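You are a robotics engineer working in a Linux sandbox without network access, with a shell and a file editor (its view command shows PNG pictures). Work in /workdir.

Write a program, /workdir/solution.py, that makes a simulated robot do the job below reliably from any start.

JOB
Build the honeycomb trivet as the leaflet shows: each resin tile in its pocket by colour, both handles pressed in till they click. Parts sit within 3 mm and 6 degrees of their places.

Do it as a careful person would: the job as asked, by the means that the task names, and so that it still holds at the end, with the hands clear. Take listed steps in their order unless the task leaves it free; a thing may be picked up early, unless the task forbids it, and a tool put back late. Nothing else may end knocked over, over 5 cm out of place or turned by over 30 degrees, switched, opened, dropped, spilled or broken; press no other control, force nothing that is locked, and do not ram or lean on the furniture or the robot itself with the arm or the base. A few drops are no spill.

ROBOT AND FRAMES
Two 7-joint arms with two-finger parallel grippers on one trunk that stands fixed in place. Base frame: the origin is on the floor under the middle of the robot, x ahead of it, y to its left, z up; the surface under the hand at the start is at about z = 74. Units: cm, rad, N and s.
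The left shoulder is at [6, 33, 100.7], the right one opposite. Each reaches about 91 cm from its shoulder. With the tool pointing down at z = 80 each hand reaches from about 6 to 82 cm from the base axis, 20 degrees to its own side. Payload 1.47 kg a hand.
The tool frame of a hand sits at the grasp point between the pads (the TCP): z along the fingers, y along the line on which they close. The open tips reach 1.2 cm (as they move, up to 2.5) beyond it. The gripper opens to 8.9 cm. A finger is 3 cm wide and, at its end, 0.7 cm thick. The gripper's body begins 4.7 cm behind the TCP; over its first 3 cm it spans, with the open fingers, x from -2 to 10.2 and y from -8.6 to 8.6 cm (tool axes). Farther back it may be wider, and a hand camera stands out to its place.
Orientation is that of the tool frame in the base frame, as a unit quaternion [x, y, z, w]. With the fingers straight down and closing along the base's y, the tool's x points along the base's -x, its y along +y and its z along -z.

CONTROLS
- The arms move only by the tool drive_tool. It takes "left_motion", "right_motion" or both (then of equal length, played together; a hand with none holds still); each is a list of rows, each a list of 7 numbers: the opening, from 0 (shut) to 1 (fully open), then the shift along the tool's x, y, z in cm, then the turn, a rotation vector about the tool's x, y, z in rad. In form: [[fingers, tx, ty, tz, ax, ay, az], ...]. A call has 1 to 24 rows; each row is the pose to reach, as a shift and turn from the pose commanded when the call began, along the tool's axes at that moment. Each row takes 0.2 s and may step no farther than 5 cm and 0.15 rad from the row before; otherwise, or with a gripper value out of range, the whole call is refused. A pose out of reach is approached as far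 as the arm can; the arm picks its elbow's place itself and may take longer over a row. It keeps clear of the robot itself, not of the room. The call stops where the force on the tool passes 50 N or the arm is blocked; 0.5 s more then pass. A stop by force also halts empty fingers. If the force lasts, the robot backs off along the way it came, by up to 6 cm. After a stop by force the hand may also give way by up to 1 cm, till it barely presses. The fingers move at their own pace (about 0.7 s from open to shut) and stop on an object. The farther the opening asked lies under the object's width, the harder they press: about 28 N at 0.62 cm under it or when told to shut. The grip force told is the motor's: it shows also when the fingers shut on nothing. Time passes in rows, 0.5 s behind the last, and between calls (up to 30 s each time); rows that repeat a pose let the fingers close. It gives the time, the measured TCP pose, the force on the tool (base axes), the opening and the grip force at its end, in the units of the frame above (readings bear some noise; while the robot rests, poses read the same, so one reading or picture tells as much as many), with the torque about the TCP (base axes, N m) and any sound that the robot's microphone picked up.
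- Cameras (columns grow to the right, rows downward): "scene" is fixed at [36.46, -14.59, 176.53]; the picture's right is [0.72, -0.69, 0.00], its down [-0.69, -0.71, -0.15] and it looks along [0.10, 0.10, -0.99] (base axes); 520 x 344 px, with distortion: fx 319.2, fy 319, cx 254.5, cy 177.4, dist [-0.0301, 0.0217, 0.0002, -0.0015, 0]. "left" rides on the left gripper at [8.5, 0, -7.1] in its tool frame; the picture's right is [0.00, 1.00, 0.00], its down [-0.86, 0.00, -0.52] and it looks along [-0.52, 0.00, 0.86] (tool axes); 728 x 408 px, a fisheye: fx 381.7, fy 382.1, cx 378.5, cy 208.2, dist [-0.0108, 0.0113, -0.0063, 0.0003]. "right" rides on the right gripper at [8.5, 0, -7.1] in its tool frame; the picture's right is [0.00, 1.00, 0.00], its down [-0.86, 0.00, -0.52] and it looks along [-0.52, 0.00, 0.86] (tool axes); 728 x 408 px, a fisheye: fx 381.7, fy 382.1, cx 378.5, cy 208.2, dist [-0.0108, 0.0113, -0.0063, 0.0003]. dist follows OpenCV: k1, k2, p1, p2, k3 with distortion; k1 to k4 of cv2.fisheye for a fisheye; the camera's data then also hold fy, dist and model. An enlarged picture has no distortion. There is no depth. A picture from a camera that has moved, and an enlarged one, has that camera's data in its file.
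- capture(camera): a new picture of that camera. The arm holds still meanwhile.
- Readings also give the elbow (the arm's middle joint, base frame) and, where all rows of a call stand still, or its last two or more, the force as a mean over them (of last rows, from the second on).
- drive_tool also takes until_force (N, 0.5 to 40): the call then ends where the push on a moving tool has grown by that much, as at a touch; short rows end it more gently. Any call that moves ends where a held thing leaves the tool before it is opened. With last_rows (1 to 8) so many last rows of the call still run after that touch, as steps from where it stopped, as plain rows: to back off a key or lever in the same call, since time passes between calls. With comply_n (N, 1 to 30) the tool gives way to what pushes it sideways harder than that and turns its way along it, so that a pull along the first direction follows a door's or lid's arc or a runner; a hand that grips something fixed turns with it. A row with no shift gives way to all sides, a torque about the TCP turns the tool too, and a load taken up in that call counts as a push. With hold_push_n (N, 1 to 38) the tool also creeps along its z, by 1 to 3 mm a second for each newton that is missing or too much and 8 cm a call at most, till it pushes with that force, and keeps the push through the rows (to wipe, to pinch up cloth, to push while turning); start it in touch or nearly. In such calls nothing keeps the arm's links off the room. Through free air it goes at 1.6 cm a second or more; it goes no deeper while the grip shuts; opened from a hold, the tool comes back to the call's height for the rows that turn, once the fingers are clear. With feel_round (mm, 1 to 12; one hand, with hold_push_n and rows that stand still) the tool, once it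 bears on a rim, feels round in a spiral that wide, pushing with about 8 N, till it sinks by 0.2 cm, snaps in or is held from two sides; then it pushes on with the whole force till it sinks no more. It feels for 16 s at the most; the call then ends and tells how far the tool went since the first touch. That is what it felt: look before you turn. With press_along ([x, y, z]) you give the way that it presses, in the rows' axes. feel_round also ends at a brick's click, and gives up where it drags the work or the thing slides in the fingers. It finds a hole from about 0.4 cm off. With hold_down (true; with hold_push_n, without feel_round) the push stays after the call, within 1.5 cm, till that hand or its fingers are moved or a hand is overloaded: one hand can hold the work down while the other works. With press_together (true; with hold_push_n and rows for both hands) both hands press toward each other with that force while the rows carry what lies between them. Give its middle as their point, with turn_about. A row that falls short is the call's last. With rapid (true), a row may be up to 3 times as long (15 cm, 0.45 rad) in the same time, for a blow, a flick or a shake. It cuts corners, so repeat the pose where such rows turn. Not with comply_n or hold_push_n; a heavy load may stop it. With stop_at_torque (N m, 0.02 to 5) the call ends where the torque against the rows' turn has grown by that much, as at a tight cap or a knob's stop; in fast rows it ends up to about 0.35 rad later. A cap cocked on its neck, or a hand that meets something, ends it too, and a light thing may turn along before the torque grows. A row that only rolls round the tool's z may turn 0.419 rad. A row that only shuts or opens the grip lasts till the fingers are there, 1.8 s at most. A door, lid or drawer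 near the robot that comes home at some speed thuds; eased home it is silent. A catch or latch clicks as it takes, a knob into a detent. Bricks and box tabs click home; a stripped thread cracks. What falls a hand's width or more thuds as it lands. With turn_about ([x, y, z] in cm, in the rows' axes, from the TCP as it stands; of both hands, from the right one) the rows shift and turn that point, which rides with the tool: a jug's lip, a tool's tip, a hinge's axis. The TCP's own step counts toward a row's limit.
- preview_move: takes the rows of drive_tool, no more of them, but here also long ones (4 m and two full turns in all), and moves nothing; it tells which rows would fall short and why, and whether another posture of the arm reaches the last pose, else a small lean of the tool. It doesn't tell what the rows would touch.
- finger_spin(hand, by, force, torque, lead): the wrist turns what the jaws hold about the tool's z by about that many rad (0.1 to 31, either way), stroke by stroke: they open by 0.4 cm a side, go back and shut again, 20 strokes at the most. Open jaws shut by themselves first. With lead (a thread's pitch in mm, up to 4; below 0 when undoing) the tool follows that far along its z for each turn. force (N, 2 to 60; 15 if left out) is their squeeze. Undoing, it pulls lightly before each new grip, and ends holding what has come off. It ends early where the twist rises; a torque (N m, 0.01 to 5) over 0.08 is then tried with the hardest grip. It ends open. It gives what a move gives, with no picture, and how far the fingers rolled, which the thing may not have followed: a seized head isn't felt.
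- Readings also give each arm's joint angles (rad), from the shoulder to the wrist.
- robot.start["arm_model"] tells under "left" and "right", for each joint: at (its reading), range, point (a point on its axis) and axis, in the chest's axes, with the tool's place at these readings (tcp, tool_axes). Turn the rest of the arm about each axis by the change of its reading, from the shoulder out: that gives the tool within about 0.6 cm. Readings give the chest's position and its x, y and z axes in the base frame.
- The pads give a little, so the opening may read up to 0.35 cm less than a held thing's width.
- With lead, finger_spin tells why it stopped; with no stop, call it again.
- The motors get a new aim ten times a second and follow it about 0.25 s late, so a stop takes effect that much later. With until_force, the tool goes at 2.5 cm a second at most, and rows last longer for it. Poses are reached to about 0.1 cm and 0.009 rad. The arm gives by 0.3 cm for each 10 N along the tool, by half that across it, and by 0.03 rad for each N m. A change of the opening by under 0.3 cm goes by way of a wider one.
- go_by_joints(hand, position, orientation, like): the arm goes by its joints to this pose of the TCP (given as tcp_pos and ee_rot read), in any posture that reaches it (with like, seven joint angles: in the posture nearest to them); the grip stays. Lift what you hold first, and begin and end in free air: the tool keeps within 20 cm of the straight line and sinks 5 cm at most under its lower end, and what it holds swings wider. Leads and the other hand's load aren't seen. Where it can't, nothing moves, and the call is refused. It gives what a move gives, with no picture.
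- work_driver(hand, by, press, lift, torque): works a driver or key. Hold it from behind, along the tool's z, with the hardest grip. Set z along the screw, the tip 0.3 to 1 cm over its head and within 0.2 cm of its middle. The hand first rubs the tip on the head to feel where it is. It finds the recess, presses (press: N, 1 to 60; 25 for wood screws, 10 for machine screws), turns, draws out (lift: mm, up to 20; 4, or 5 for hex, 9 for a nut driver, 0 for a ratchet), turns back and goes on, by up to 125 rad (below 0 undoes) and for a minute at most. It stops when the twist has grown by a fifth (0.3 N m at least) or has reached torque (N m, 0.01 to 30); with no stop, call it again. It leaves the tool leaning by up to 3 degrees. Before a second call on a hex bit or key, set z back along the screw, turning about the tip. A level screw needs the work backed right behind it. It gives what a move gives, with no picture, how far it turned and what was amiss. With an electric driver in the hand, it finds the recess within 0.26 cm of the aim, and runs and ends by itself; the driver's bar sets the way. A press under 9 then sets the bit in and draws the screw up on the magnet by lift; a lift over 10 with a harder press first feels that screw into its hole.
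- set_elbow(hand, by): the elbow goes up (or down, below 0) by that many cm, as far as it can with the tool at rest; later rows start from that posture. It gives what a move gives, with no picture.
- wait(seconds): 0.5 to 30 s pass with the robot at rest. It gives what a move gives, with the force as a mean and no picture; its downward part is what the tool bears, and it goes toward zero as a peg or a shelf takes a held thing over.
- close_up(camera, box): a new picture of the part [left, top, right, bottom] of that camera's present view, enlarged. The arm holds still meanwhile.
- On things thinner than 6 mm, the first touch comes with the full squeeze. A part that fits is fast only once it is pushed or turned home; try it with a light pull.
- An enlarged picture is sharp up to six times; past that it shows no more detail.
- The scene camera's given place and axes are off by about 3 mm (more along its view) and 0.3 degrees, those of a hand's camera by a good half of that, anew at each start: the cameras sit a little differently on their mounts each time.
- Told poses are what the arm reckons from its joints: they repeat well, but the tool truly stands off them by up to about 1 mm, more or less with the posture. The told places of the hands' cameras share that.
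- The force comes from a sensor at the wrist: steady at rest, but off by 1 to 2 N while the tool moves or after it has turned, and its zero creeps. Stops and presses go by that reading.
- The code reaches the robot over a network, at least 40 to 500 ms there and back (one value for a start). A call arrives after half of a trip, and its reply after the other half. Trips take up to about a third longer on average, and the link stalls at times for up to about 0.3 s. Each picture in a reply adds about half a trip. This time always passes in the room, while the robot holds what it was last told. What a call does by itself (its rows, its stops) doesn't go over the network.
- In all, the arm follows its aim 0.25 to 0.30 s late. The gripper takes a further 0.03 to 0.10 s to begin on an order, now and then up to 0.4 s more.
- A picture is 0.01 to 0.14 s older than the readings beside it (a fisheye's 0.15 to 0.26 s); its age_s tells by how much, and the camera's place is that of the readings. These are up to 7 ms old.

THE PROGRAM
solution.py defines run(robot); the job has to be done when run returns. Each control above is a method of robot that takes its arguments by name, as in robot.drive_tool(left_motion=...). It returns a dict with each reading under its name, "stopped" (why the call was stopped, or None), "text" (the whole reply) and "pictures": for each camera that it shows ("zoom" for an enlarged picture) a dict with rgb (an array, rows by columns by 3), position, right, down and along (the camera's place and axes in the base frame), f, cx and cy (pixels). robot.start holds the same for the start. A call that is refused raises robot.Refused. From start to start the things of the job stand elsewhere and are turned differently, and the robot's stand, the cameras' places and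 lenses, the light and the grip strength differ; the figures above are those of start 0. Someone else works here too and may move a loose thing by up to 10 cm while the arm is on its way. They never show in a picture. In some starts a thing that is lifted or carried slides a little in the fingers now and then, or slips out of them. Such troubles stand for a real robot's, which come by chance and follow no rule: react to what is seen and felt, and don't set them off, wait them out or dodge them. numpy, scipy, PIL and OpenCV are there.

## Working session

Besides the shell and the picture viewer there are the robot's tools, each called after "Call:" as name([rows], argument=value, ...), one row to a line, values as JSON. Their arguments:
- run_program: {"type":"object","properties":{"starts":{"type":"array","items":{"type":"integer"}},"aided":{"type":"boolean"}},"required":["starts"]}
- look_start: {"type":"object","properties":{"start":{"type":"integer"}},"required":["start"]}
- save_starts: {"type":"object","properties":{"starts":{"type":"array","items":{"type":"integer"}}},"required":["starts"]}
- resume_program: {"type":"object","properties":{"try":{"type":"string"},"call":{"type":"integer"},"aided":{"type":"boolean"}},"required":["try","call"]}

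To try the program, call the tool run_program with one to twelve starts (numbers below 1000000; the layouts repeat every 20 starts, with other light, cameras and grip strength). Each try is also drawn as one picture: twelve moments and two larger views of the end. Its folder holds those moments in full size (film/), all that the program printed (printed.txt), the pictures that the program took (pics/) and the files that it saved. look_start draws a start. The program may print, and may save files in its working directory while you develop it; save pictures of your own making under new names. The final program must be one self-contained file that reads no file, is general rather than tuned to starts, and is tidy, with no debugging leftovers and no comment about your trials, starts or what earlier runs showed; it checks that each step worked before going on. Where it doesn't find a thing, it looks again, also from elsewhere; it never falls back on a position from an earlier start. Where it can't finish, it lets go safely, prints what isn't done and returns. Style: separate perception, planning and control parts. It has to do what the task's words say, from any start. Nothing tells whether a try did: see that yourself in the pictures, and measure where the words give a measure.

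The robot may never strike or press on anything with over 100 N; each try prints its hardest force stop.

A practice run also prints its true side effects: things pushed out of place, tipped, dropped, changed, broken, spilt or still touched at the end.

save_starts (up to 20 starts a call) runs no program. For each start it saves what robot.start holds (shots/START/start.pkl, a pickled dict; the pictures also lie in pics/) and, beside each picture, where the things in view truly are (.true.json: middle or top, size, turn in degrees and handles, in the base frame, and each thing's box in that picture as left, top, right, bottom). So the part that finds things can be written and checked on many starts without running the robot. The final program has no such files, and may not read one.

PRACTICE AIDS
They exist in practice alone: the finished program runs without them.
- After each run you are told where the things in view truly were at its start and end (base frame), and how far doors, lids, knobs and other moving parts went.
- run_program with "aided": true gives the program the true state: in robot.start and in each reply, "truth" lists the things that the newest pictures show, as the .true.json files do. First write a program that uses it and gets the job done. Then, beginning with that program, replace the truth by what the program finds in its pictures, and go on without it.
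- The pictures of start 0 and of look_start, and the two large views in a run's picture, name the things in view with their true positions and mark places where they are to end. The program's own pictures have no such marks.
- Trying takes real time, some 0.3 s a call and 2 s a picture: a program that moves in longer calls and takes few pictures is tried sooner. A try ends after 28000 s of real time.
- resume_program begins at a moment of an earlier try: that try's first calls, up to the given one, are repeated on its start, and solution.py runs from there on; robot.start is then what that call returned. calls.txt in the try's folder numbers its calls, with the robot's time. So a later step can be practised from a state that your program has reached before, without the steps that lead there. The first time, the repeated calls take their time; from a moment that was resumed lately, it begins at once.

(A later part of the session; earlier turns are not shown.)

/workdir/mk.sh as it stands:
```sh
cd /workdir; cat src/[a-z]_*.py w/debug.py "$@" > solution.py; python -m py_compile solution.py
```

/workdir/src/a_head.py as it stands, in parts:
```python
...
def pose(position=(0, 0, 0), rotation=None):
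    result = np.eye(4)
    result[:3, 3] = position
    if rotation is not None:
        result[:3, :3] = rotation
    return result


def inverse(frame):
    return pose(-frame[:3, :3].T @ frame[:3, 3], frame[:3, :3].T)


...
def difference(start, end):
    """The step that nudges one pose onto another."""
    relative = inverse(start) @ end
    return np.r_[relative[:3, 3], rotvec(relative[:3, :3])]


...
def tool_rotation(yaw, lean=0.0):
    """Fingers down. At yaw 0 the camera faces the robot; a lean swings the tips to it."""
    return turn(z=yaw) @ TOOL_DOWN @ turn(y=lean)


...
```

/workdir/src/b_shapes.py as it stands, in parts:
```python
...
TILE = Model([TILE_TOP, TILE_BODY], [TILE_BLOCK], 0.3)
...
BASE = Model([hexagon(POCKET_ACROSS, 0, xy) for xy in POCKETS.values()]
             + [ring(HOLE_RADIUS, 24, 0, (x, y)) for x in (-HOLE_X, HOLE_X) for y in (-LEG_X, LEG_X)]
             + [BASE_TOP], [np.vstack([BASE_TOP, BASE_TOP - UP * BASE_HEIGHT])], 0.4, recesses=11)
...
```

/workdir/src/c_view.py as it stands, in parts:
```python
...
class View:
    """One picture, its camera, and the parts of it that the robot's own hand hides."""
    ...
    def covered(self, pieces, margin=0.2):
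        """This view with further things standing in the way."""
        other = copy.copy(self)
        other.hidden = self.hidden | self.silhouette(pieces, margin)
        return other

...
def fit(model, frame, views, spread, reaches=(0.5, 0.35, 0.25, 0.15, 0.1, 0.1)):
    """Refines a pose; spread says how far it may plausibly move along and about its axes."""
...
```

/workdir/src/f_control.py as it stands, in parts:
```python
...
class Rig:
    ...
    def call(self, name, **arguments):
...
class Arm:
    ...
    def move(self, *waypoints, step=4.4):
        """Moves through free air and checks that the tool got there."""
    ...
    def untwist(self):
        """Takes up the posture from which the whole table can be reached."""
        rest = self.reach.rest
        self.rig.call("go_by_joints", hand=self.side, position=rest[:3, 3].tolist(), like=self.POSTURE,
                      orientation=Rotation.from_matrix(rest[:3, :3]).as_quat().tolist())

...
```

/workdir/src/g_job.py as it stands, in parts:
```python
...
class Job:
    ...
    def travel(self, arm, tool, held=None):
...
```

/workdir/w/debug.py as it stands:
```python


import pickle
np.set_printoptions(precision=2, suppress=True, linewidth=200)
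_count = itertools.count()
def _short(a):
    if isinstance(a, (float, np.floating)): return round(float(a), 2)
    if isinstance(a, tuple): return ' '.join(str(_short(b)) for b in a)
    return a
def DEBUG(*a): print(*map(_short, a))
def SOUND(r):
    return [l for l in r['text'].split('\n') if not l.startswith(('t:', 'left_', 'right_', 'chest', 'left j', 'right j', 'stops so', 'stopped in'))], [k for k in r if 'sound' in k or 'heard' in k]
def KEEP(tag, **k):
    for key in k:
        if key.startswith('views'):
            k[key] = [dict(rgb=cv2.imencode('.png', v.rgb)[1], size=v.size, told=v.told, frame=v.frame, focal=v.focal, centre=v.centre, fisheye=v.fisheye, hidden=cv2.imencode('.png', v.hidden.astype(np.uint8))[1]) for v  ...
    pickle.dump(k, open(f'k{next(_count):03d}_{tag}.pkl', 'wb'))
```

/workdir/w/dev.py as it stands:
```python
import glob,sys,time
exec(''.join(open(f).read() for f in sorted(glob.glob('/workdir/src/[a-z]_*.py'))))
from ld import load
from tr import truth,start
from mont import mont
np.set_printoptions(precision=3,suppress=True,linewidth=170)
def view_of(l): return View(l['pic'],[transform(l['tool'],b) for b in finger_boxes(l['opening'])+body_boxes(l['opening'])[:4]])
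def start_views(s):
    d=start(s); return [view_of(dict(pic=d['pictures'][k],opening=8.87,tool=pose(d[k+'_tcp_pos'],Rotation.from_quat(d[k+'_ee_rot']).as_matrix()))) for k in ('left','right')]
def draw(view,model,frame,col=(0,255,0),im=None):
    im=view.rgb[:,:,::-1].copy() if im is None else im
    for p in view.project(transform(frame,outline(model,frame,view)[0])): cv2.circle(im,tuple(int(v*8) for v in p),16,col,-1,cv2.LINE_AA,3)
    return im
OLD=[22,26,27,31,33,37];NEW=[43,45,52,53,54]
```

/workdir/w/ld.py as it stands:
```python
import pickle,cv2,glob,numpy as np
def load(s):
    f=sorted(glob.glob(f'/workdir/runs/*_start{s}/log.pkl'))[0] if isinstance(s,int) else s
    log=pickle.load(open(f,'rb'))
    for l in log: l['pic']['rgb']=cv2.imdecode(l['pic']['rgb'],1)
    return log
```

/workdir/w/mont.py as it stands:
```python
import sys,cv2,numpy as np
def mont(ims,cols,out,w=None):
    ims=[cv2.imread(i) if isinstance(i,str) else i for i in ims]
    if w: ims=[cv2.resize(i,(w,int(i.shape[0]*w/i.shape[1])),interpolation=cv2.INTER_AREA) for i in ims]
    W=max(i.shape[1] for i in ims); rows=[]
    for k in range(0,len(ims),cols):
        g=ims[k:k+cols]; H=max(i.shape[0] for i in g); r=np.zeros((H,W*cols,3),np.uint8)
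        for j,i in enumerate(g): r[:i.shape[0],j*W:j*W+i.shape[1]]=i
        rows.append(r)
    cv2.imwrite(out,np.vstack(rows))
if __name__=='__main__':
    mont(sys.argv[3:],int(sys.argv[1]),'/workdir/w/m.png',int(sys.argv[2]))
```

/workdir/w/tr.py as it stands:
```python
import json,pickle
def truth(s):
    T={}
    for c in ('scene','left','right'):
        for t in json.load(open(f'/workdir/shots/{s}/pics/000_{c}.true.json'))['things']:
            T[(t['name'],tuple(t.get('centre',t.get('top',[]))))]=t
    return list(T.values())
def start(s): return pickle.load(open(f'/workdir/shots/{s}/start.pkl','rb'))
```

Call:
run_program(starts=[4,0])

```text
start 4: the program crashed; ended at 189 s after 102 calls; force stops 0; side effects: none; picture: runs/006_start4/film.png
truly, at the start (base frame, cm): trivet base middle [55.3, -6.2, 75.3], turned -98.0 degrees; red resin tile middle [66.0, 13.2, 75.9], turned -90.0 degrees; blue resin tile middle [56.3, -28.4, 75.9], turned 2.0 degrees; orange resin tile middle [35.7, 24.9, 75.0], turned 89.0 degrees; green resin tile middle [35.6, 17.2, 75.0], turned -106.0 degrees; black resin tile middle [66.0, -25.2, 75.9], turned -107.0 degrees; purple resin tile middle [37.9, -13.1, 75.0], turned 176.0 degrees; yellow resin tile middle [58.4, 12.9, 75.9], turned 161.0 degrees; walnut handle middle [61.8, 22.0, 77.1], turned -90.0 degrees; walnut handle middle [61.8, -34.0, 77.1], turned -90.0 degrees; four-tile board middle [57.3, 17.5, 74.9], turned -90.0 degrees; three-tile board middle [57.3, -29.5, 74.9], turned -90.0 degrees; orange t-shirt middle [60.3, 38.3, 77.1], its own corners (two of the hem, then the upper outer ends) [[57.0, 37.3, 74.7], [59.9, 36.8, 74.1], [66.5, 29.9, 74.1], [57.9, 48.2, 74.2]],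 the middle of its top edge [65.0, 41.0, 74.2], 21% lying open
truly, at the end (base frame, cm): trivet base middle [55.3, -6.2, 75.3], turned -98.0 degrees; red resin tile middle [66.0, 13.2, 75.9], turned -90.0 degrees; blue resin tile middle [56.3, -28.4, 75.9], turned 2.0 degrees; orange resin tile middle [35.7, 24.9, 75.0], turned 89.0 degrees; green resin tile middle [35.6, 17.2, 75.0], turned -106.0 degrees; black resin tile middle [66.0, -25.2, 75.9], turned -107.0 degrees; purple resin tile middle [37.9, -13.1, 75.0], turned 176.0 degrees; yellow resin tile middle [55.3, -6.2, 76.9], turned 82.0 degrees; walnut handle middle [61.8, 22.0, 77.1], turned -90.0 degrees; walnut handle middle [61.8, -34.0, 77.1], turned -90.0 degrees; three-tile board middle [57.3, -29.5, 74.9], turned -90.0 degrees; four-tile board middle [57.3, 17.5, 74.9], turned -90.0 degrees; trivet leaflet middle [85.9, -6.6, 87.3], turned -92.0 degrees; pink polishing cloth middle [64.7, -50.2, 76.5], its own corners [[67.6, -60.1, 74.7], [58.9, -56.0, 74.7], [59.2, -40.9, 75.1], [67.1, -44.1, 74.5]], 30% lying open
base [55.32 -6.15 76.6 ] -97.82
base [55.34 -6.16 76.6 ] -97.99
orange tile [35.83 24.93 76.01] 0.03 0.76
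handle [61.87 22.04 79.11] 0.0 0.66
handle [ 61.89 -33.96  79.  ] 0.01 0.73
green tile [35.69 17.2  76.  ] 0.02 0.91
red tile [66.07 13.24 76.92] 0.02 0.87
yellow tile [58.52 12.97 76.9 ] 0.01 0.68
purple tile [ 37.98 -13.08  76.02] 0.01 0.86
black tile [ 66.09 -25.14  76.86] 0.01 0.99
blue tile [ 56.42 -28.4   76.98] 0.02 0.62
yellow tile left lean 0.0 0.0 0.05
 pre [-0.07  0.03  0.06  0.01  0.01  0.01] 0.64 [-0.04  0.08 -0.09] 0.97
 grip 4.81 [ 0.01  0.09 -0.02  0.   -0.   -0.  ]
 held [-0.03  0.14 -0.01  0.   -0.    0.  ] 1.0 18.0
 base [-0.03  0.01  0.03  0.    0.    0.  ] 0.94 152.8
 in [ 0.04  0.02  0.04  0.    0.   -0.  ] [-0.1, 0.1, 0.3] stopped in row 9 (left hand): the force on the tool changed by as much as was asked; the commanded pose now lies on the row's line, as far along as the tool got [] []
 push 10 [ 0.06  0.01  0.02  0.   -0.   -0.  ] [-2.2, 2.4, 9.0] None [] []
 push 20 [ 0.11  0.01 -0.18  0.   -0.   -0.  ] [-7.0, 6.6, 18.0] None [] []
Traceback (most recent call last):
  File "solution.py", line 1287, in run
    Job(robot).build()
    ~~~~~~~~~~~~~~~~^^
  File "solution.py", line 1281, in build
    self.install(item)
    ~~~~~~~~~~~~^^^^^^
  File "solution.py", line 1270, in install
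    arm.move(above(arm.tool), step=1.5)
    ~~~~~~~~^^^^^^^^^^^^^^^^^^^^^^^^^^^
  File "solution.py", line 1061, in move
    raise Setback(f"the {self.side} hand fell short: {stopped or 'out of reach'}")
<run_path>.Setback: the left hand fell short: out of reach

start 0: the program crashed; ended at 369 s after 208 calls; force stops 0; side effects: none; picture: runs/006_start0/film.png
truly, at the start (base frame, cm): trivet base middle [50.5, -5.6, 75.3], turned 163.0 degrees; red resin tile middle [73.1, 9.9, 75.9], turned -91.0 degrees; blue resin tile middle [61.2, -24.6, 75.9], turned 129.0 degrees; orange resin tile middle [56.6, 22.3, 75.9], turned 29.0 degrees; green resin tile middle [45.2, 13.9, 75.0], turned 176.0 degrees; black resin tile middle [70.8, -11.9, 75.0], turned 72.0 degrees; purple resin tile middle [46.4, -27.0, 75.0], turned -98.0 degrees; yellow resin tile middle [62.3, 13.2, 75.9], turned -79.0 degrees; walnut handle middle [66.8, 22.0, 77.1], turned -90.0 degrees; walnut handle middle [66.8, -34.0, 77.1], turned -90.0 degrees; four-tile board middle [62.3, 17.5, 74.9], turned -90.0 degrees; three-tile board middle [62.3, -29.5, 74.9], turned -90.0 degrees; orange t-shirt middle [65.3, 38.3, 77.1], its own corners (two of the hem, then the upper outer ends) [[62.0, 37.3, 74.7], [64.9, 36.8, 74.1], [71.5, 29.9, 74.1], [62.9, 48.2, 74.2]], the middle of its top edge [70.0, 41.0, 74.2], 21% lying open
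truly, at the end (base frame, cm): trivet base middle [50.5, -5.6, 75.3], turned 163.0 degrees; red resin tile middle [45.3, -4.0, 76.9], turned 102.0 degrees; blue resin tile middle [46.5, -9.4, 76.9], turned -138.0 degrees; orange resin tile middle [51.7, -11.1, 76.9], turned 42.0 degrees; green resin tile middle [45.2, 13.9, 75.0], turned 176.0 degrees; black resin tile middle [68.1, -7.5, 75.0], turned 73.0 degrees; purple resin tile middle [49.3, -0.3, 76.9], turned 42.0 degrees; yellow resin tile middle [50.6, -5.6, 76.9], turned 43.0 degrees; walnut handle middle [66.8, 22.0, 77.1], turned -90.0 degrees; walnut handle middle [66.8, -34.0, 77.1], turned -90.0 degrees; three-tile board middle [62.3, -29.5, 74.9], turned -90.0 degrees; trivet leaflet middle [87.9, -2.5, 87.3], turned -90.0 degrees; four-tile board middle [62.3, 17.5, 74.9], turned -90.0 degrees; pink polishing cloth middle [69.7, -50.2, 76.5], its own corners [[72.6, -60.1, 74.7], [63.9, -56.0, 74.7], [64.2, -40.9, 75.1], [72.1, -44.1, 74.5]], 30% lying open; laundry basket middle [74.0, -50.5, 79.0], turned -90.0 degrees; blue polishing cloth middle [78.6, -50.5, 76.4], its own corners [[80.3, -45.0, 74.5], [73.4, -41.6, 74.5], [74.3, -57.5, 74.5], [84.1, -60.1, 74.7]], 31% lying open
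, 5.8, 19.9] None [] []
orange tile left lean 0.0 0.0 0.18
 pre [ 0.01  0.02 -0.01 -0.01 -0.01  0.01] 0.72 [ 0.01  0.09 -0.09] 0.77
 grip 4.85 [ 0.04  0.07 -0.08 -0.   -0.   -0.  ]
 held [-0.11  0.04 -0.25  0.04 -0.01  0.  ] 1.0 18.3
 base [-0.04 -0.08  0.02  0.   -0.   -0.  ] 0.81 134.4
 in [-0.    0.05  0.01  0.    0.   -0.  ] [-0.8, 0.5, 2.8] None [] []
blue tile right lean 0.0 0.0 0.18
 pre [-0.02  0.01  0.05  0.01  0.    0.  ] 0.64 [-0.02  0.24 -0.16] 1.0
 grip 4.8 [ 0.06 -0.   -0.03  0.    0.   -0.  ]
 held [-0.04  0.3  -0.08 -0.02  0.   -0.  ] 1.0 17.7
 base [ 0.04  0.1  -0.04  0.    0.   -0.  ] 0.82 85.2
 in [-0.01  0.03  0.05 -0.   -0.   -0.  ] [-0.4, 0.2, 0.7] stopped in row 10 (right hand): the force on the tool changed by as much as was asked; the commanded pose now lies on the row's line, as far along as the tool got [] []
red tile left lean 0.15 0.0 0.34
 pre [ 0.05  0.01  0.06 -0.   -0.    0.  ] 0.76 [ 0.03  0.07 -0.08] 0.95
 grip 4.8 [-0.03 -0.04 -0.03  0.01  0.    0.  ]
 held [ 0.02 -0.02 -0.02  0.01  0.   -0.  ] 0.97 18.3
 base [-0.06 -0.13  0.02 -0.   -0.    0.  ] 0.9 65.2
 in [-0.05  0.    0.    0.01 -0.   -0.01] [-0.8, 1.1, 4.0] None [] []
purple tile right lean 0.0 0.0 0.19
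 pre [ 0. -0. -0.  0.  0. -0.] 0.64 [-0.01  0.04 -0.15] 0.33
 grip 4.8 [-0.03  0.08  0.04 -0.    0.01  0.  ]
 held [-0.12  0.64  0.16  0.   -0.   -0.01] 1.0 17.4
 base [0.09 0.09 0.16 0.   0.   0.  ] 0.55 119.2
 in [-0.07  0.02  0.14 -0.    0.    0.  ] [-0.2, -0.2, 0.5] stopped in row 10 (right hand): the force on the tool changed by as much as was asked; the commanded pose now lies on the row's line, as far along as the tool got [] []
black tile right lean 0.15 0.0 0.2
 pre [-0.    0.    0.01  0.   -0.    0.  ] 0.5 [-0.05  0.06 -0.  ] 0.13
 grip 4.01 [ 0.04 -0.05  0.08 -0.    0.   -0.  ]
Traceback (most recent call last):
  File "solution.py", line 1287, in run
    Job(robot).build()
    ~~~~~~~~~~~~~~~~^^
  File "solution.py", line 1281, in build
    self.install(item)
    ~~~~~~~~~~~~^^^^^^
  File "solution.py", line 1257, in install
    self.take(arm, item, move)
    ~~~~~~~~~^^^^^^^^^^^^^^^^^
  File "solution.py", line 1230, in take
    raise Setback(f"the fingers missed the {item.part.name}")
<run_path>.Setback: the fingers missed the black tile
```

```bash
cd /workdir/w && cat >> dev.py <<'E'
import pickle
def kept(run,tag=''):
    out=[]
    for f in sorted(glob.glob(f'/workdir/runs/{run}/k*_{tag}*.pkl')):
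        k=pickle.load(open(f,'rb')); k['file']=f.split('/')[-1]
        for key in k:
            if key.startswith('views'):
                V=[]
                for d in k[key]:
                    v=View.__new__(View); v.__dict__.update(d); v.rgb=cv2.imdecode(v.rgb,1); v.hidden=cv2.imdecode(v.hidden,0)>0; V.append(v)
                k[key]=V
        out.append(k)
    return out
E
cat > t6.py <<'E'
from dev import *
ims=[];im2=[]
for k in kept('006_start0','aim')[1:]:
    f,z=k['views']
    ims.append(draw(z,TILE,k['held'])); im2.append(draw(f.covered(k['blocks']),BASE,k['base']))
mont([ims[1],ims[3],im2[2],im2[3]],2,'m.png')
E
python t6.py; tail -12 ../runs/006_start4/calls.txt | cut -c1-250
```

```text
91 172.8 s drive_tool
92 173.0 s capture
93 173.2 s close_up
94 174.7 s drive_tool
95 176.0 s drive_tool
96 177.3 s drive_tool
97 178.6 s drive_tool
98 181.4 s drive_tool
99 183.3 s drive_tool
100 185.2 s drive_tool
101 187.0 s drive_tool
102 188.7 s drive_tool
```

View /workdir/w/m.png

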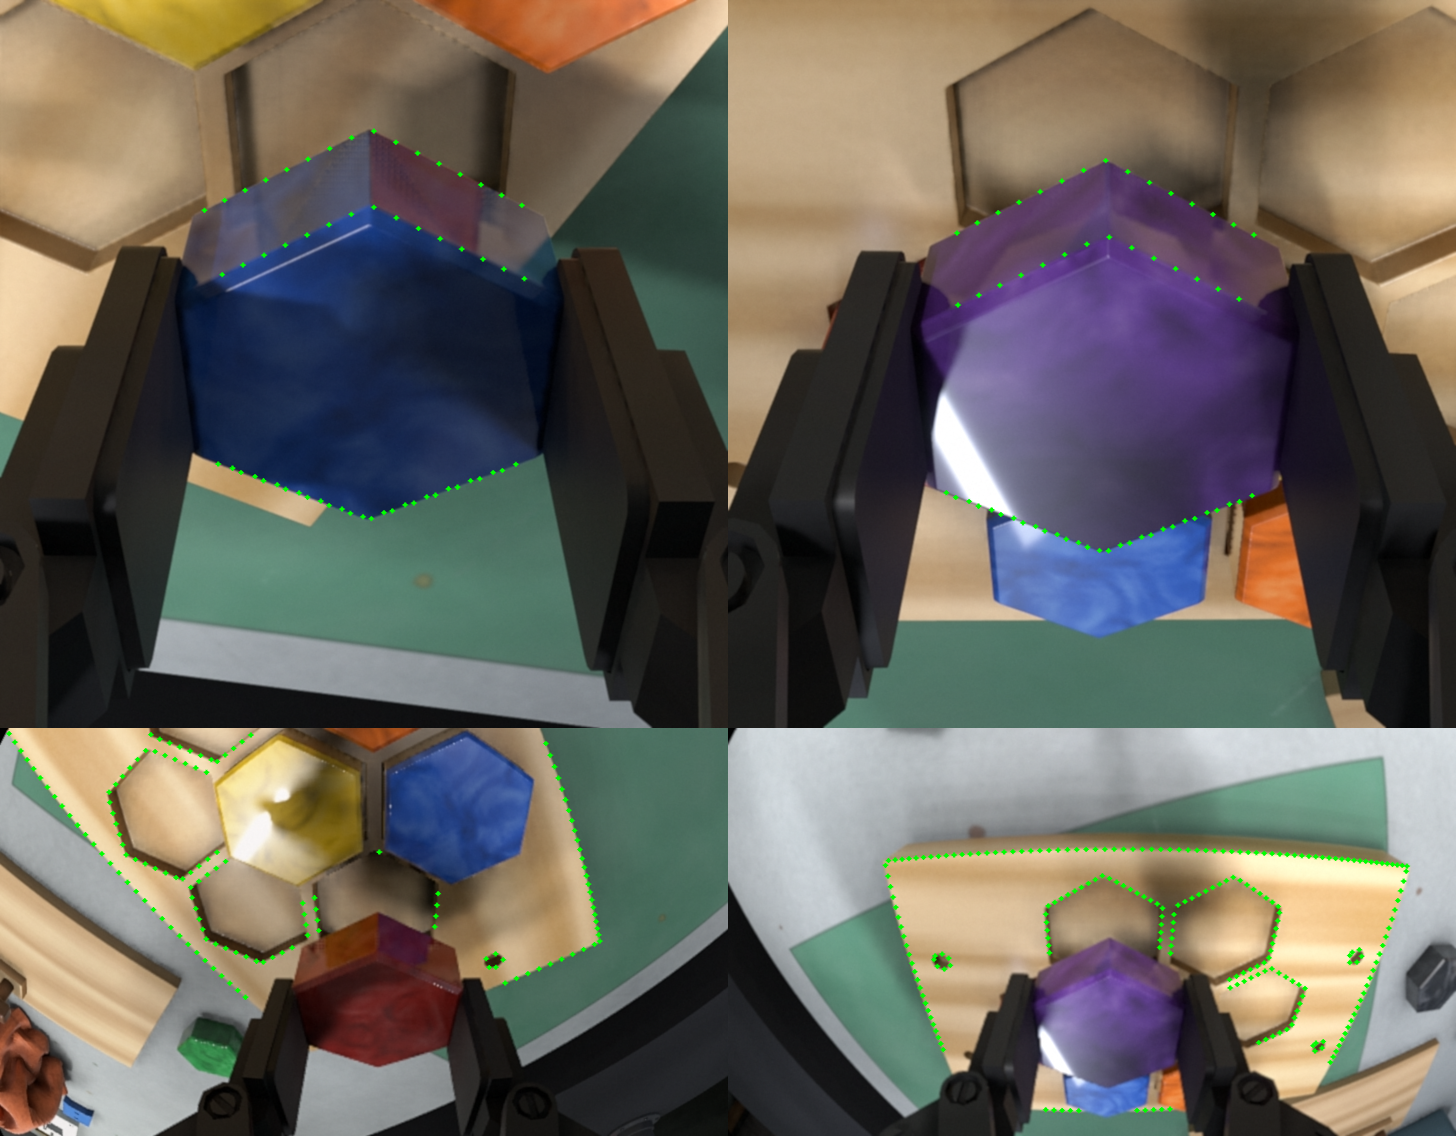

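```bash
cd /workdir/w && head -20 ../runs/006_start0/printed.txt | cut -c1-150; cat > t6.py <<'E'
from dev import *
for k in kept('006_start0'):
    if 'aim' in k['file']:
        v=k['views'][0]; print(k['part'],'corr',difference(v.told,v.frame),'mount',(inverse(k['tool'])@v.told)[:3,3], 'zoomaxes',difference(v.told,k['views'][1].told))
    for v in k['views']:
        f=fit(BASE,k['base'],[v.covered(k['blocks'])],(1,1,1,.05,.05,.1))
        print('   ',k['file'],f.frame[:3,3],f.frame[:3,2],round(f.support,2),round(f.length))
E
python t6.py; cat ../runs/006_start0/pics/09[0-3]*.json | head -c 1500
```

```text
base [50.48 -5.85 76.59] 162.64
base [50.51 -5.73 76.6 ] 162.74
orange tile [56.63 22.3  77.01] 0.1 0.76
handle [66.8  21.96 79.  ] 0.01 0.77
handle [ 66.78 -34.16  78.93] 0.02 0.59
green tile [45.17 13.88 76.05] 0.01 0.93
yellow tile [62.3  13.14 76.92] 0.01 0.95
red tile [73.09  9.85 76.9 ] 0.01 0.78
black tile [ 70.76 -12.06  75.92] 0.01 0.71
blue tile [ 61.2  -24.74  76.87] 0.01 0.75
purple tile [ 46.39 -27.24  76.02] 0.01 0.81
yellow tile left lean 0.0 0.0 0.05
 pre [-0.    0.01  0.02  0.    0.   -0.  ] 0.78 [ 0.04  0.16 -0.11] 0.93
 grip 4.8 [-0.05  0.   -0.03  0.01 -0.01 -0.01]
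 held [ 0.03  0.27  0.01 -0.02  0.    0.  ] 1.0 17.4
 base [ 0.1   0.02  0.    0.    0.   -0.  ] 0.88 144.8
 in [-0.03 -0.04  0.08  0.    0.    0.  ] [-0.4, 0.1, 0.5] stopped in row 10 (left hand): the force on the tool changed by as much as was asked; the c
 push 10 [-0.09  0.02  0.05  0.    0.   -0.  ] [-3.1, 2.2, 9.6] None [] []
 push 20 [-0.11  0.05  0.02  0.    0.    0.  ] [-7.7, 5.8, 19.9] None [] []
orange tile left lean 0.0 0.0 0.18
yellow tile corr [-0.024  0.011  0.414  0.002 -0.001  0.001] mount [ 8.412 -0.002 -7.157] zoomaxes [ 0.  0.  0. -0. -0.  0.]
    k000_aim.pkl [50.392 -5.711 76.596] [-0.002  0.001  1.   ] 0.92 120
    k000_aim.pkl [50.414 -5.74  76.615] [-0.003 -0.004  1.   ] 0.96 25
    k001_check.pkl [50.509 -5.745 76.613] [0.    0.001 1.   ] 0.93 172
    k001_check.pkl [50.49  -5.765 76.608] [-0.001 -0.004  1.   ] 0.89 169
orange tile corr [-0.024  0.011  0.414  0.002 -0.001  0.001] mount [ 8.549  0.093 -7.167] zoomaxes [-0.008 -0.05   0.017 -0.004  0.     0.   ]
    k002_aim.pkl [50.478 -5.653 76.567] [-0.006  0.005  1.   ] 0.86 96
    k002_aim.pkl [50.43  -5.646 76.616] [0.003 0.001 1.   ] 0.97 39
    k003_check.pkl [50.491 -5.737 76.606] [0.001 0.002 1.   ] 0.94 114
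    k003_check.pkl [50.41  -5.72  76.625] [ 0.001 -0.002  1.   ] 0.92 145
blue tile corr [-0.098  0.255 -0.309  0.005  0.     0.002] mount [ 8.497  0.055 -7.092] zoomaxes [ 0.002 -0.008 -0.005 -0.    -0.     0.   ]
    k004_aim.pkl [50.384 -5.714 76.575] [-0.     0.006  1.   ] 0.85 72
    k004_aim.pkl [50.359 -5.723 76.563] [-0.001  0.009  1.   ] 0.88 16
    k005_check.pkl [50.573 -5.762 76.622] [0.006 0.007 1.   ] 0.89 99
    k005_check.pkl [50.505 -5.693 76.646] [ 0.005 -0.004  1.   ] 0.86 133
red tile corr [-0.024  0.011  0.414  0.002 -0.001  0.001] mount [ 8.529  0.094 -7.182] zoomaxes [ 0.  0.  0. -0.  0. -0.]
    k006_aim.pkl [50.516 -5.628 76.62 ] [0.001 0.003 1.   ] 0.9 59
    k006_aim.pkl [50.465 -5.673 76.725] [-0.008  0.007  1.   ] 1.0 9
    k007_check.pkl [50.535 -5.766 76.603] [0.004 0.002 1.   ] 0.97 112
    k007_check.pkl [50.487 -5.726 76.631] [ 0.001 -0.004  1.   ] 0.83 104
purple tile corr [-0.098  0.255 -0.309  0.005  0.     0.002] mount [ 8.451  0.055 -7.096] zoomaxes [ 0.003  0.008  0.005 -0.    -0.     0.   ]
    k008_aim.pkl [50.365 -5.634 76.915] [-0.003  0.     1.   ] 0.81 92
    k008_aim.pkl [50.368 -5.689 76.888] [ 0.002 -0.003  1.   ] 0.94 26
    k009_check.pkl [50.555 -5.672 76.954] [0.002 0.004 1.   ] 0.85 113
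    k009_check.pkl [50.535 -5.627 76.848] [-0.003 -0.008  1.   ] 0.83 84
{"position": [57.01, -13.05, 98.64], "right": [0.441, 0.8974, 0.0018], "down": [0.7674, -0.3782, 0.5178], "along": [0.4654, -0.227, -0.8556], "f": 1046.6, "cx": 814.9, "cy": 572.2, "age_s": 0.214}
```

```bash
cd /workdir/w && cat > t6.py <<'E'
from dev import *
K=kept('006_start0','aim')
a,b=K[2]['views'][0].rgb,K[4]['views'][0].rgb
g=lambda x:(255*(x.mean(2)/255)**.5).astype(np.uint8)
c,d=K[0]['views'][0].rgb,K[3]['views'][0].rgb
mont([cv2.resize(np.dstack([g(a),g(b),g(b)])[180:,180:580],None,fx=2,fy=2),cv2.resize(np.dstack([g(c),g(d),g(d)])[180:,180:580],None,fx=2,fy=2)],2,'m.png')
for s in (43,52):
  for side in ('left','right'):
    M=np.array([difference(pose((8.5,0,-7.1),Rotation.from_matrix(np.array([[0,1,0],[-.857,0,-.515],[-.515,0,.857]]).T).as_matrix()),inverse(l['tool'])@View(l['pic']).told) for l in load(s) if l['side']==side])
    print(s,side,M.mean(0),M.std(0))
E
python t6.py; python -c "
from tr import *
d=start(0);print(list(d))"
```

```text
43 left [-0.074 -0.024 -0.111 -0.003 -0.001  0.   ] [0.049 0.024 0.018 0.001 0.001 0.001]
43 right [-0.061 -0.003  0.009 -0.002 -0.001  0.001] [0.033 0.026 0.016 0.001 0.001 0.001]
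52 left [-0.027  0.1   -0.021 -0.004 -0.    -0.001] [0.031 0.033 0.03  0.001 0.001 0.001]
52 right [ 0.019  0.025  0.027 -0.004  0.001 -0.   ] [0.037 0.03  0.022 0.001 0.001 0.001]
['stopped', 'text', 't', 'left_tcp_pos', 'left_ee_rot', 'left_force', 'left_moment', 'left_opening', 'left_grip_force', 'left_joint angles', 'left_elbow', 'right_tcp_pos', 'right_ee_rot', 'right_force', 'right_moment', 'right_opening', 'right_grip_force', 'right_joint angles', 'right_elbow', 'chest position', 'chest axes', 'pictures', 'arm_model']
```

View /workdir/w/m.png

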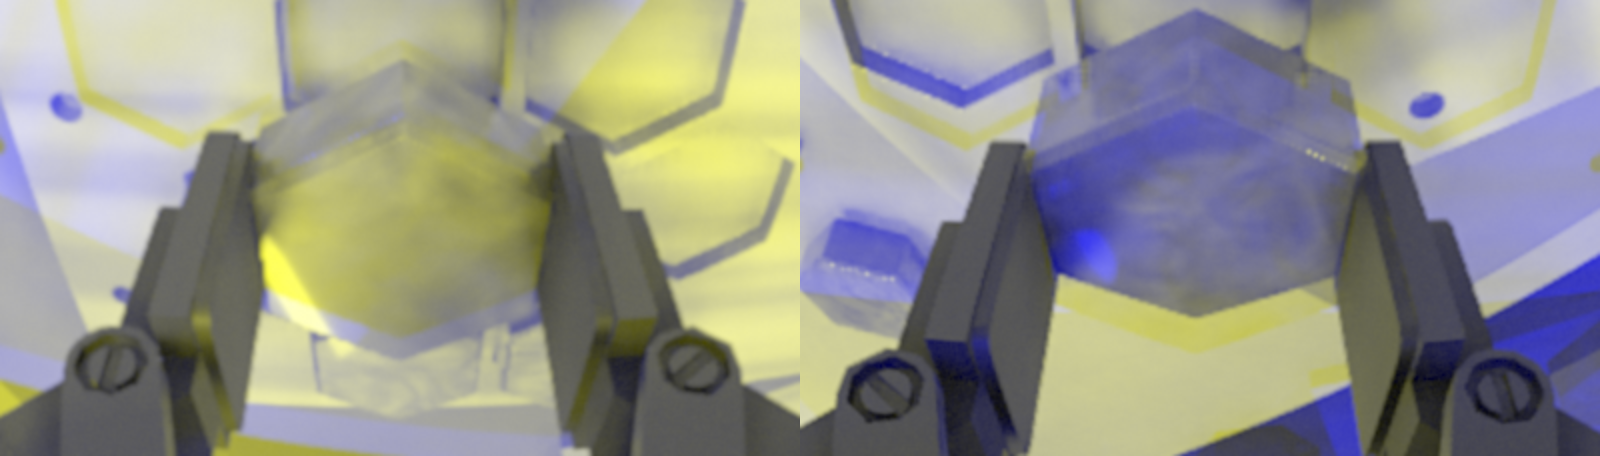

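View /workdir/runs/006_start0/film.png

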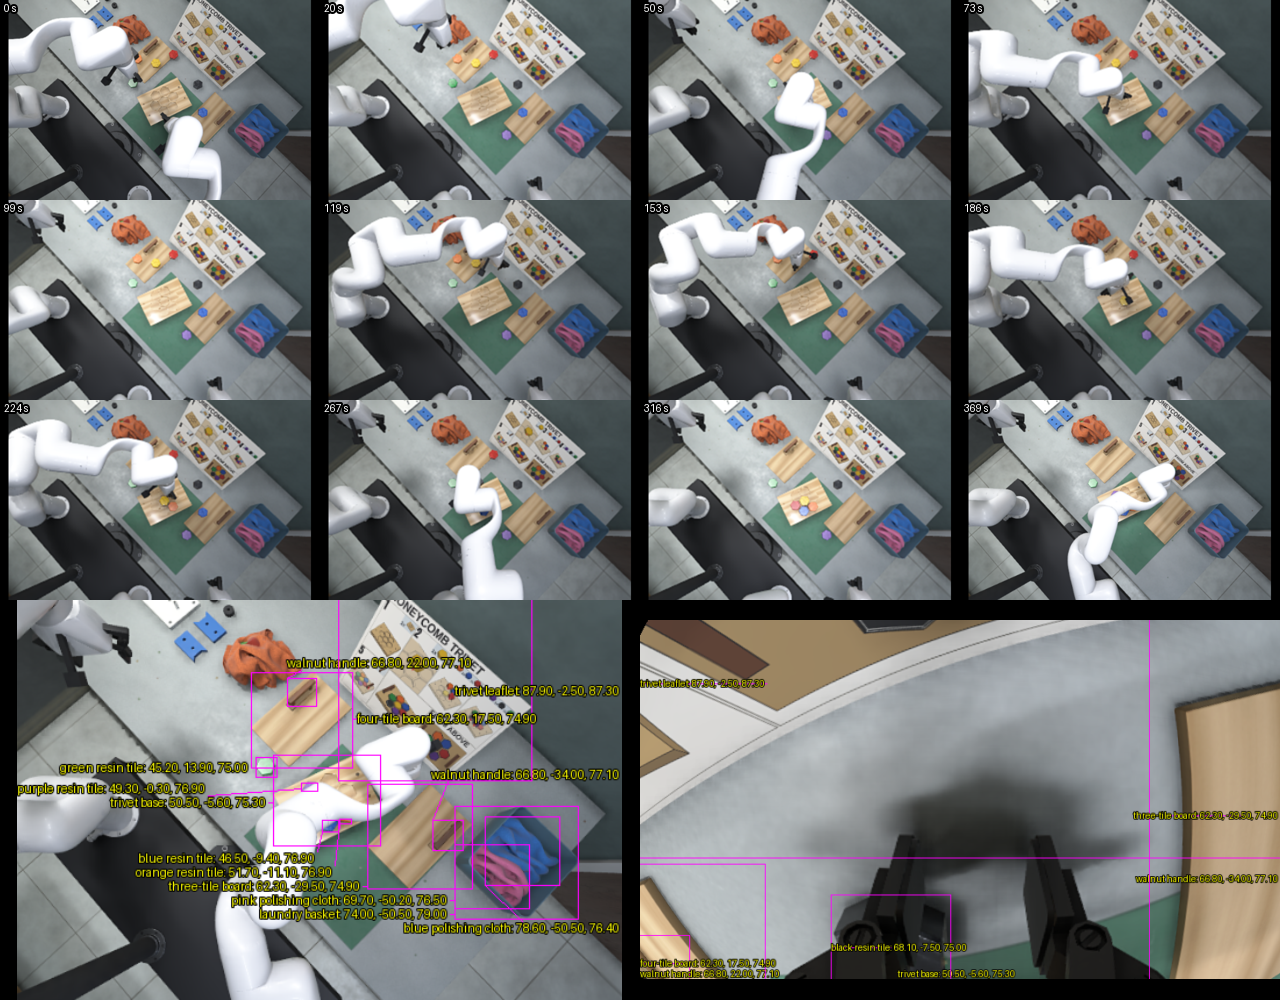

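```bash
cd /workdir/w && python -c "
from tr import *
d=start(0);print(d['arm_model']['right'])"; cat > t6.py <<'E'
from dev import *
for k in kept('006_start0','aim'):
    v=k['views'][1]; print(k['part'],difference(pose((8.5,0,-7.1),Rotation.from_matrix(np.array([[0,1,0],[-.857,0,-.515],[-.515,0,.857]]).T).as_matrix()),inverse(k['tool'])@v.told),k['tool'][:3,3],(inverse(k['tool'])@k['held'])[:3,3])
E
python t6.py
```

```text
{'at': [1.42489, -0.54175, -0.84701, 2.13942, -0.41242, 1.39975, -2.41501], 'range': [[-3.05433, 3.05433], [-2.02458, 2.05949], [-3.05433, 3.05433], [-0.05236, 3.15905], [-3.05433, 3.05433], [-1.65806, 3.10669], [-3.05433, 3.05433]], 'point': [[6.0, -33.0, 0.0], [6.0, -33.0, 0.0], [3.8, -47.95, 25.1], [8.13, -45.57, 26.9], [36.24, -24.55, 27.97], [36.24, -24.55, 27.97], [41.93, -19.57, 18.25]], 'axis': [[0.0, 0.0, 1.0], [-0.9894, 0.1453, 0.0], [-0.0749, -0.5102, 0.8568], [-0.5618, 0.7315, 0.3864], [0.7346, 0.6559, -0.1736], [-0.6672, 0.7448, -0.0091], [0.0035, -0.0091, -1.0]], 'slides': [False, False, False, False, False, False, False], 'tcp': [41.99, -19.71, 3.27], 'tool_axes': [[-1.0, -0.0039, -0.0035], [-0.0038, 1.0, -0.0091], [0.0035, -0.0091, -1.0]]}
yellow tile [-0.002  0.105 -0.004 -0.002  0.002  0.001] [50.47 -5.74 83.74] [-0.205 -0.03   1.268]
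orange tile [ 0.085 -0.058 -0.066 -0.006  0.001  0.001] [ 51.52 -11.12  83.77] [-0.079  0.035  1.583]
blue tile [ 0.057 -0.01   0.003 -0.001  0.001  0.001] [46.45 -9.33 83.68] [-0.368  0.041  1.353]
red tile [ 0.094  0.018 -0.085 -0.001 -0.001 -0.   ] [45.19 -4.05 83.84] [0.266 0.023 1.481]
purple tile [ 0.058  0.049  0.033 -0.001  0.001  0.001] [49.35 -0.23 83.67] [-0.618  0.033  1.048]
```

```bash
cd /workdir && cat > w/x1.py <<'E'
def run(robot):
    np.set_printoptions(precision=3)
    j=Job(robot)
    for a in j.arms:
        j.travel(a,a.reach.rest); a.untwist()
    a=j.arms[1]
    for T in (pose((50,-5,90),tool_rotation(-2.5)),pose((65,-25,92),tool_rotation(-.6)),pose((65,-25,89),tool_rotation(-.6)),pose((65.1,-25,89),tool_rotation(-.6)),pose((34,-25,95),tool_rotation(-.6)),pose((60,-5,90),tool_rotation(-1.6))):
        a.move(T); print('move',difference(T,a.tool))
        for k in range(3):
            r=j.rig.call('capture',camera='right'); v=View(r['pictures']['right'])
            print('  ',r.get('t'),difference(T,a.tool),difference(T,v.told@inverse(a.mount)))
            r2=j.rig.call('wait',seconds=.5)
        print('   ',r2['right_joint angles'])
    print(list(r),list(r2))
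E
sh mk.sh w/x1.py
```

```text
(no output)
```

Call:
run_program(starts=[0], aided=true)

```text
start 0: the program ran to its end; ended at 47 s after 46 calls; force stops 0; side effects: none; picture: runs/007_start0/film.png
truly, at the start (base frame, cm): trivet base middle [50.5, -5.6, 75.3], turned 163.0 degrees; red resin tile middle [73.1, 9.9, 75.9], turned -91.0 degrees; blue resin tile middle [61.2, -24.6, 75.9], turned 129.0 degrees; orange resin tile middle [56.6, 22.3, 75.9], turned 29.0 degrees; green resin tile middle [45.2, 13.9, 75.0], turned 176.0 degrees; black resin tile middle [70.8, -11.9, 75.0], turned 72.0 degrees; purple resin tile middle [46.4, -27.0, 75.0], turned -98.0 degrees; yellow resin tile middle [62.3, 13.2, 75.9], turned -79.0 degrees; walnut handle middle [66.8, 22.0, 77.1], turned -90.0 degrees; walnut handle middle [66.8, -34.0, 77.1], turned -90.0 degrees; four-tile board middle [62.3, 17.5, 74.9], turned -90.0 degrees; three-tile board middle [62.3, -29.5, 74.9], turned -90.0 degrees; orange t-shirt middle [65.3, 38.3, 77.1], its own corners (two of the hem, then the upper outer ends) [[62.0, 37.3, 74.7], [64.9, 36.8, 74.1], [71.5, 29.9, 74.1], [62.9, 48.2, 74.2]], the middle of its top edge [70.0, 41.0, 74.2], 21% lying open
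truly, at the end (base frame, cm): trivet base middle [50.5, -5.6, 75.3], turned 163.0 degrees; red resin tile middle [73.1, 9.9, 75.9], turned -91.0 degrees; blue resin tile middle [61.2, -24.6, 75.9], turned 129.0 degrees; orange resin tile middle [56.6, 22.3, 75.9], turned 29.0 degrees; green resin tile middle [45.2, 13.9, 75.0], turned 176.0 degrees; black resin tile middle [70.8, -11.9, 75.0], turned 72.0 degrees; purple resin tile middle [46.4, -27.0, 75.0], turned -98.0 degrees; yellow resin tile middle [62.3, 13.2, 75.9], turned -79.0 degrees; walnut handle middle [66.8, 22.0, 77.1], turned -90.0 degrees; walnut handle middle [66.8, -34.0, 77.1], turned -90.0 degrees; four-tile board middle [62.3, 17.5, 74.9], turned -90.0 degrees; trivet leaflet middle [87.9, -2.5, 87.3], turned -90.0 degrees; three-tile board middle [62.3, -29.5, 74.9], turned -90.0 degrees; jig jaw middle [54.2, 56.7, 74.6], turned 90.0 degrees; orange t-shirt middle [65.3, 38.3, 77.1], its own corners (two of the hem, then the upper outer ends) [[62.0, 37.3, 74.7], [64.9, 36.8, 74.1], [71.5, 29.9, 74.1], [62.9, 48.2, 74.2]], the middle of its top edge [70.0, 41.0, 74.2], 21% lying open
-0.115  0.005  0.105 -0.007  0.001 -0.001]
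    [0.023, 0.283, 0.592, 1.943, -0.195, 0.972, 0.065]
move [-0.069  0.023  0.08  -0.001  0.004  0.001]
   None [-0.069  0.023  0.08  -0.001  0.004  0.001] [-0.088  0.005  0.064 -0.002  0.005  0.   ]
   None [-0.055  0.026  0.09  -0.001  0.004  0.001] [-0.082  0.009  0.063 -0.002  0.005  0.001]
   None [-0.055  0.026  0.09  -0.001  0.004  0.001] [-0.082  0.009  0.063 -0.002  0.005  0.001]
    [-0.438, 0.585, 0.749, 1.539, -0.414, 1.187, -2.155]
move [ 0.05   0.038  0.02  -0.001 -0.004  0.001]
   None [ 0.05   0.038  0.02  -0.001 -0.004  0.001] [ 0.025  0.037 -0.019 -0.001 -0.004  0.   ]
   None [ 0.042  0.044  0.    -0.001 -0.004  0.001] [ 0.023  0.039 -0.031 -0.001 -0.004  0.   ]
   None [ 0.042  0.044  0.    -0.001 -0.004  0.001] [ 0.023  0.039 -0.031 -0.001 -0.004  0.   ]
    [-0.433, 0.607, 0.73, 1.592, -0.442, 1.11, -2.136]
move [-0.025 -0.019 -0.05  -0.003  0.005  0.001]
   None [-0.025 -0.019 -0.05  -0.003  0.005  0.001] [-0.084 -0.017 -0.068 -0.003  0.004  0.   ]
   None [-0.017 -0.025 -0.04  -0.003  0.005  0.001] [-0.081 -0.033 -0.058 -0.003  0.005  0.   ]
   None [-0.025 -0.019 -0.04  -0.003  0.005  0.001] [-0.075 -0.024 -0.058 -0.003  0.004  0.   ]
    [-0.433, 0.614, 0.73, 1.578, -0.436, 1.122, -2.143]
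move [-0.034 -0.086  0.03   0.006 -0.002 -0.001]
   None [-0.034 -0.086  0.03   0.006 -0.002 -0.001] [-0.074 -0.088 -0.025  0.003 -0.002 -0.001]
   None [-0.031 -0.063  0.01   0.006 -0.002 -0.001] [-0.081 -0.065 -0.031  0.003 -0.002 -0.001]
   None [-0.037 -0.072  0.01   0.006 -0.002 -0.001] [-0.082 -0.066 -0.032  0.003 -0.002 -0.001]
    [-0.483, -0.784, 0.649, 2.613, 0.464, 1.237, -2.695]
move [ 0.098 -0.073 -0.07  -0.003  0.003 -0.004]
   None [ 0.098 -0.073 -0.07  -0.003  0.003 -0.004] [ 0.027 -0.017 -0.076 -0.006  0.001 -0.002]
   None [ 0.088 -0.083 -0.07  -0.003  0.    -0.004] [ 0.006 -0.016 -0.079 -0.006  0.001 -0.002]
   None [ 0.088 -0.083 -0.07  -0.003  0.    -0.004] [ 0.016 -0.016 -0.078 -0.006  0.001 -0.002]
    [-1.936, -0.796, 2.096, 1.487, 0.705, 1.265, -1.464]
['stopped', 'text', 'taken', 'truth', 'pictures'] ['stopped', 'text', 't', 'left_tcp_pos', 'left_ee_rot', 'left_force', 'left_mean force', 'left_moment', 'left_opening', 'left_grip_force', 'left_joint angles', 'left_elbow', 'right_tcp_pos', 'right_ee_rot', 'right_force', 'right_mean force', 'right_moment', 'right_opening', 'right_grip_force', 'right_joint angles', 'right_elbow', 'chest position', 'chest axes', 'truth', 'pictures']
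```

```bash
cd /workdir && cat > w/x1.py <<'E'
def run(robot):
    np.set_printoptions(precision=3)
    r=robot.start; print(r['text'][:420])
    r=robot.drive_tool(left_motion=[[.61,0,0,0,0,0,0]]*2); print(r['text'][:300])
    r=robot.drive_tool(left_motion=[[.61,0,0,-z,0,0,0] for z in (1.5,3,4.5,4.5,4.5)]); print(r['text'][:300], r['text'][-300:])
E
sh mk.sh w/x1.py
```

```text
(no output)
```

Call:
resume_program(try="006_start4", call=100)

```text
start 4: the program ran to its end; ended at 189 s after 2 calls; force stops 0; side effects: none; picture: runs/008_start4/film.png
truly, at the start (base frame, cm): trivet base middle [55.3, -6.2, 75.3], turned -98.0 degrees; red resin tile middle [66.0, 13.2, 75.9], turned -90.0 degrees; blue resin tile middle [56.3, -28.4, 75.9], turned 2.0 degrees; orange resin tile middle [35.7, 24.9, 75.0], turned 89.0 degrees; green resin tile middle [35.6, 17.2, 75.0], turned -106.0 degrees; black resin tile middle [66.0, -25.2, 75.9], turned -107.0 degrees; purple resin tile middle [37.9, -13.1, 75.0], turned 176.0 degrees; yellow resin tile middle [58.4, 12.9, 75.9], turned 161.0 degrees; walnut handle middle [61.8, 22.0, 77.1], turned -90.0 degrees; walnut handle middle [61.8, -34.0, 77.1], turned -90.0 degrees; four-tile board middle [57.3, 17.5, 74.9], turned -90.0 degrees; three-tile board middle [57.3, -29.5, 74.9], turned -90.0 degrees; orange t-shirt middle [60.3, 38.3, 77.1], its own corners (two of the hem, then the upper outer ends) [[57.0, 37.3, 74.7], [59.9, 36.8, 74.1], [66.5, 29.9, 74.1], [57.9, 48.2, 74.2]], the middle of its top edge [65.0, 41.0, 74.2], 21% lying open
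truly, at the end (base frame, cm): trivet base middle [55.3, -6.2, 75.3], turned -98.0 degrees; red resin tile middle [66.0, 13.2, 75.9], turned -90.0 degrees; blue resin tile middle [56.3, -28.4, 75.9], turned 2.0 degrees; orange resin tile middle [35.7, 24.9, 75.0], turned 89.0 degrees; green resin tile middle [35.6, 17.2, 75.0], turned -106.0 degrees; black resin tile middle [66.0, -25.2, 75.9], turned -107.0 degrees; purple resin tile middle [37.9, -13.1, 75.0], turned 176.0 degrees; yellow resin tile middle [55.3, -6.2, 76.9], turned 82.0 degrees; walnut handle middle [61.8, 22.0, 77.1], turned -90.0 degrees; walnut handle middle [61.8, -34.0, 77.1], turned -90.0 degrees; three-tile board middle [57.3, -29.5, 74.9], turned -90.0 degrees; four-tile board middle [57.3, 17.5, 74.9], turned -90.0 degrees; trivet leaflet middle [85.9, -6.6, 87.3], turned -92.0 degrees; pink polishing cloth middle [64.7, -50.2, 76.5], its own corners [[67.6, -60.1, 74.7], [58.9, -56.0, 74.7], [59.2, -40.9, 75.1], [67.1, -44.1, 74.5]], 30% lying open
t: 185.2
left_tcp_pos: [55.27, -6.28, 79.01]
left_ee_rot: [-0.438, 0.899, 0.001, 0.002]
left_force: [-7.0, 6.6, 18.0]
left_mean force: [-6.52, 6.19, 17.35]
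left_moment: [0.16, 0.2, 0.01]
left_opening: 4.81
left_grip_force: 21.5
left_joint angles: [0.497, 0.759, 0.232, 1.487, -0.208, 0.92, -1.44]
left_elbow: [26.39, 20.5, 118.4]
right_tcp_pos: [34.05, -43.95, 108.09]
right_ee_rot: [0.434, 0.901, -0.001, 0.0]
right_for
t: 187.4
left_tcp_pos: [55.26, -6.26, 79.01]
left_ee_rot: [-0.438, 0.899, 0.002, 0.001]
left_force: [0.0, 0.0, 0.0]
left_mean force: [-0.14, 0.15, 0.21]
left_moment: [0.01, -0.01, -0.02]
left_opening: 5.41
left_grip_force: 0.1
left_joint angles: [0.496, 0.759, 0.234, 1.487, -0.208, 0.922, -1.442]
le
t: 189.1
left_tcp_pos: [55.14, -6.23, 82.29]
left_ee_rot: [-0.438, 0.899, 0.002, 0.001]
left_force: [-0.1, -0.2, 0.0]
left_mean force: [-0.24, 0.01, -0.05]
left_moment: [0.04, -0.01, -0.01]
left_opening: 5.41
left_grip_force: 0.0
left_joint angles: [0.489, 0.705, 0.246, 1.478, -0.197, 0.983, -1.449] 8.89
right_grip_force: 0.1
right_joint angles: [-0.038, -0.62, -0.232, 2.25, -0.136, 1.501, -2.464]
right_elbow: [-6.9, -33.69, 127.52]
left joints allow a turn about the tool's z of: [1.92, -5.061]
chest position: [-0.01, 0.01, 100.69]
chest axes: [[1.0, 0.0, 0.0], [0.0, 1.0, 0.0], [0.0, 0.0, 1.0]]
```

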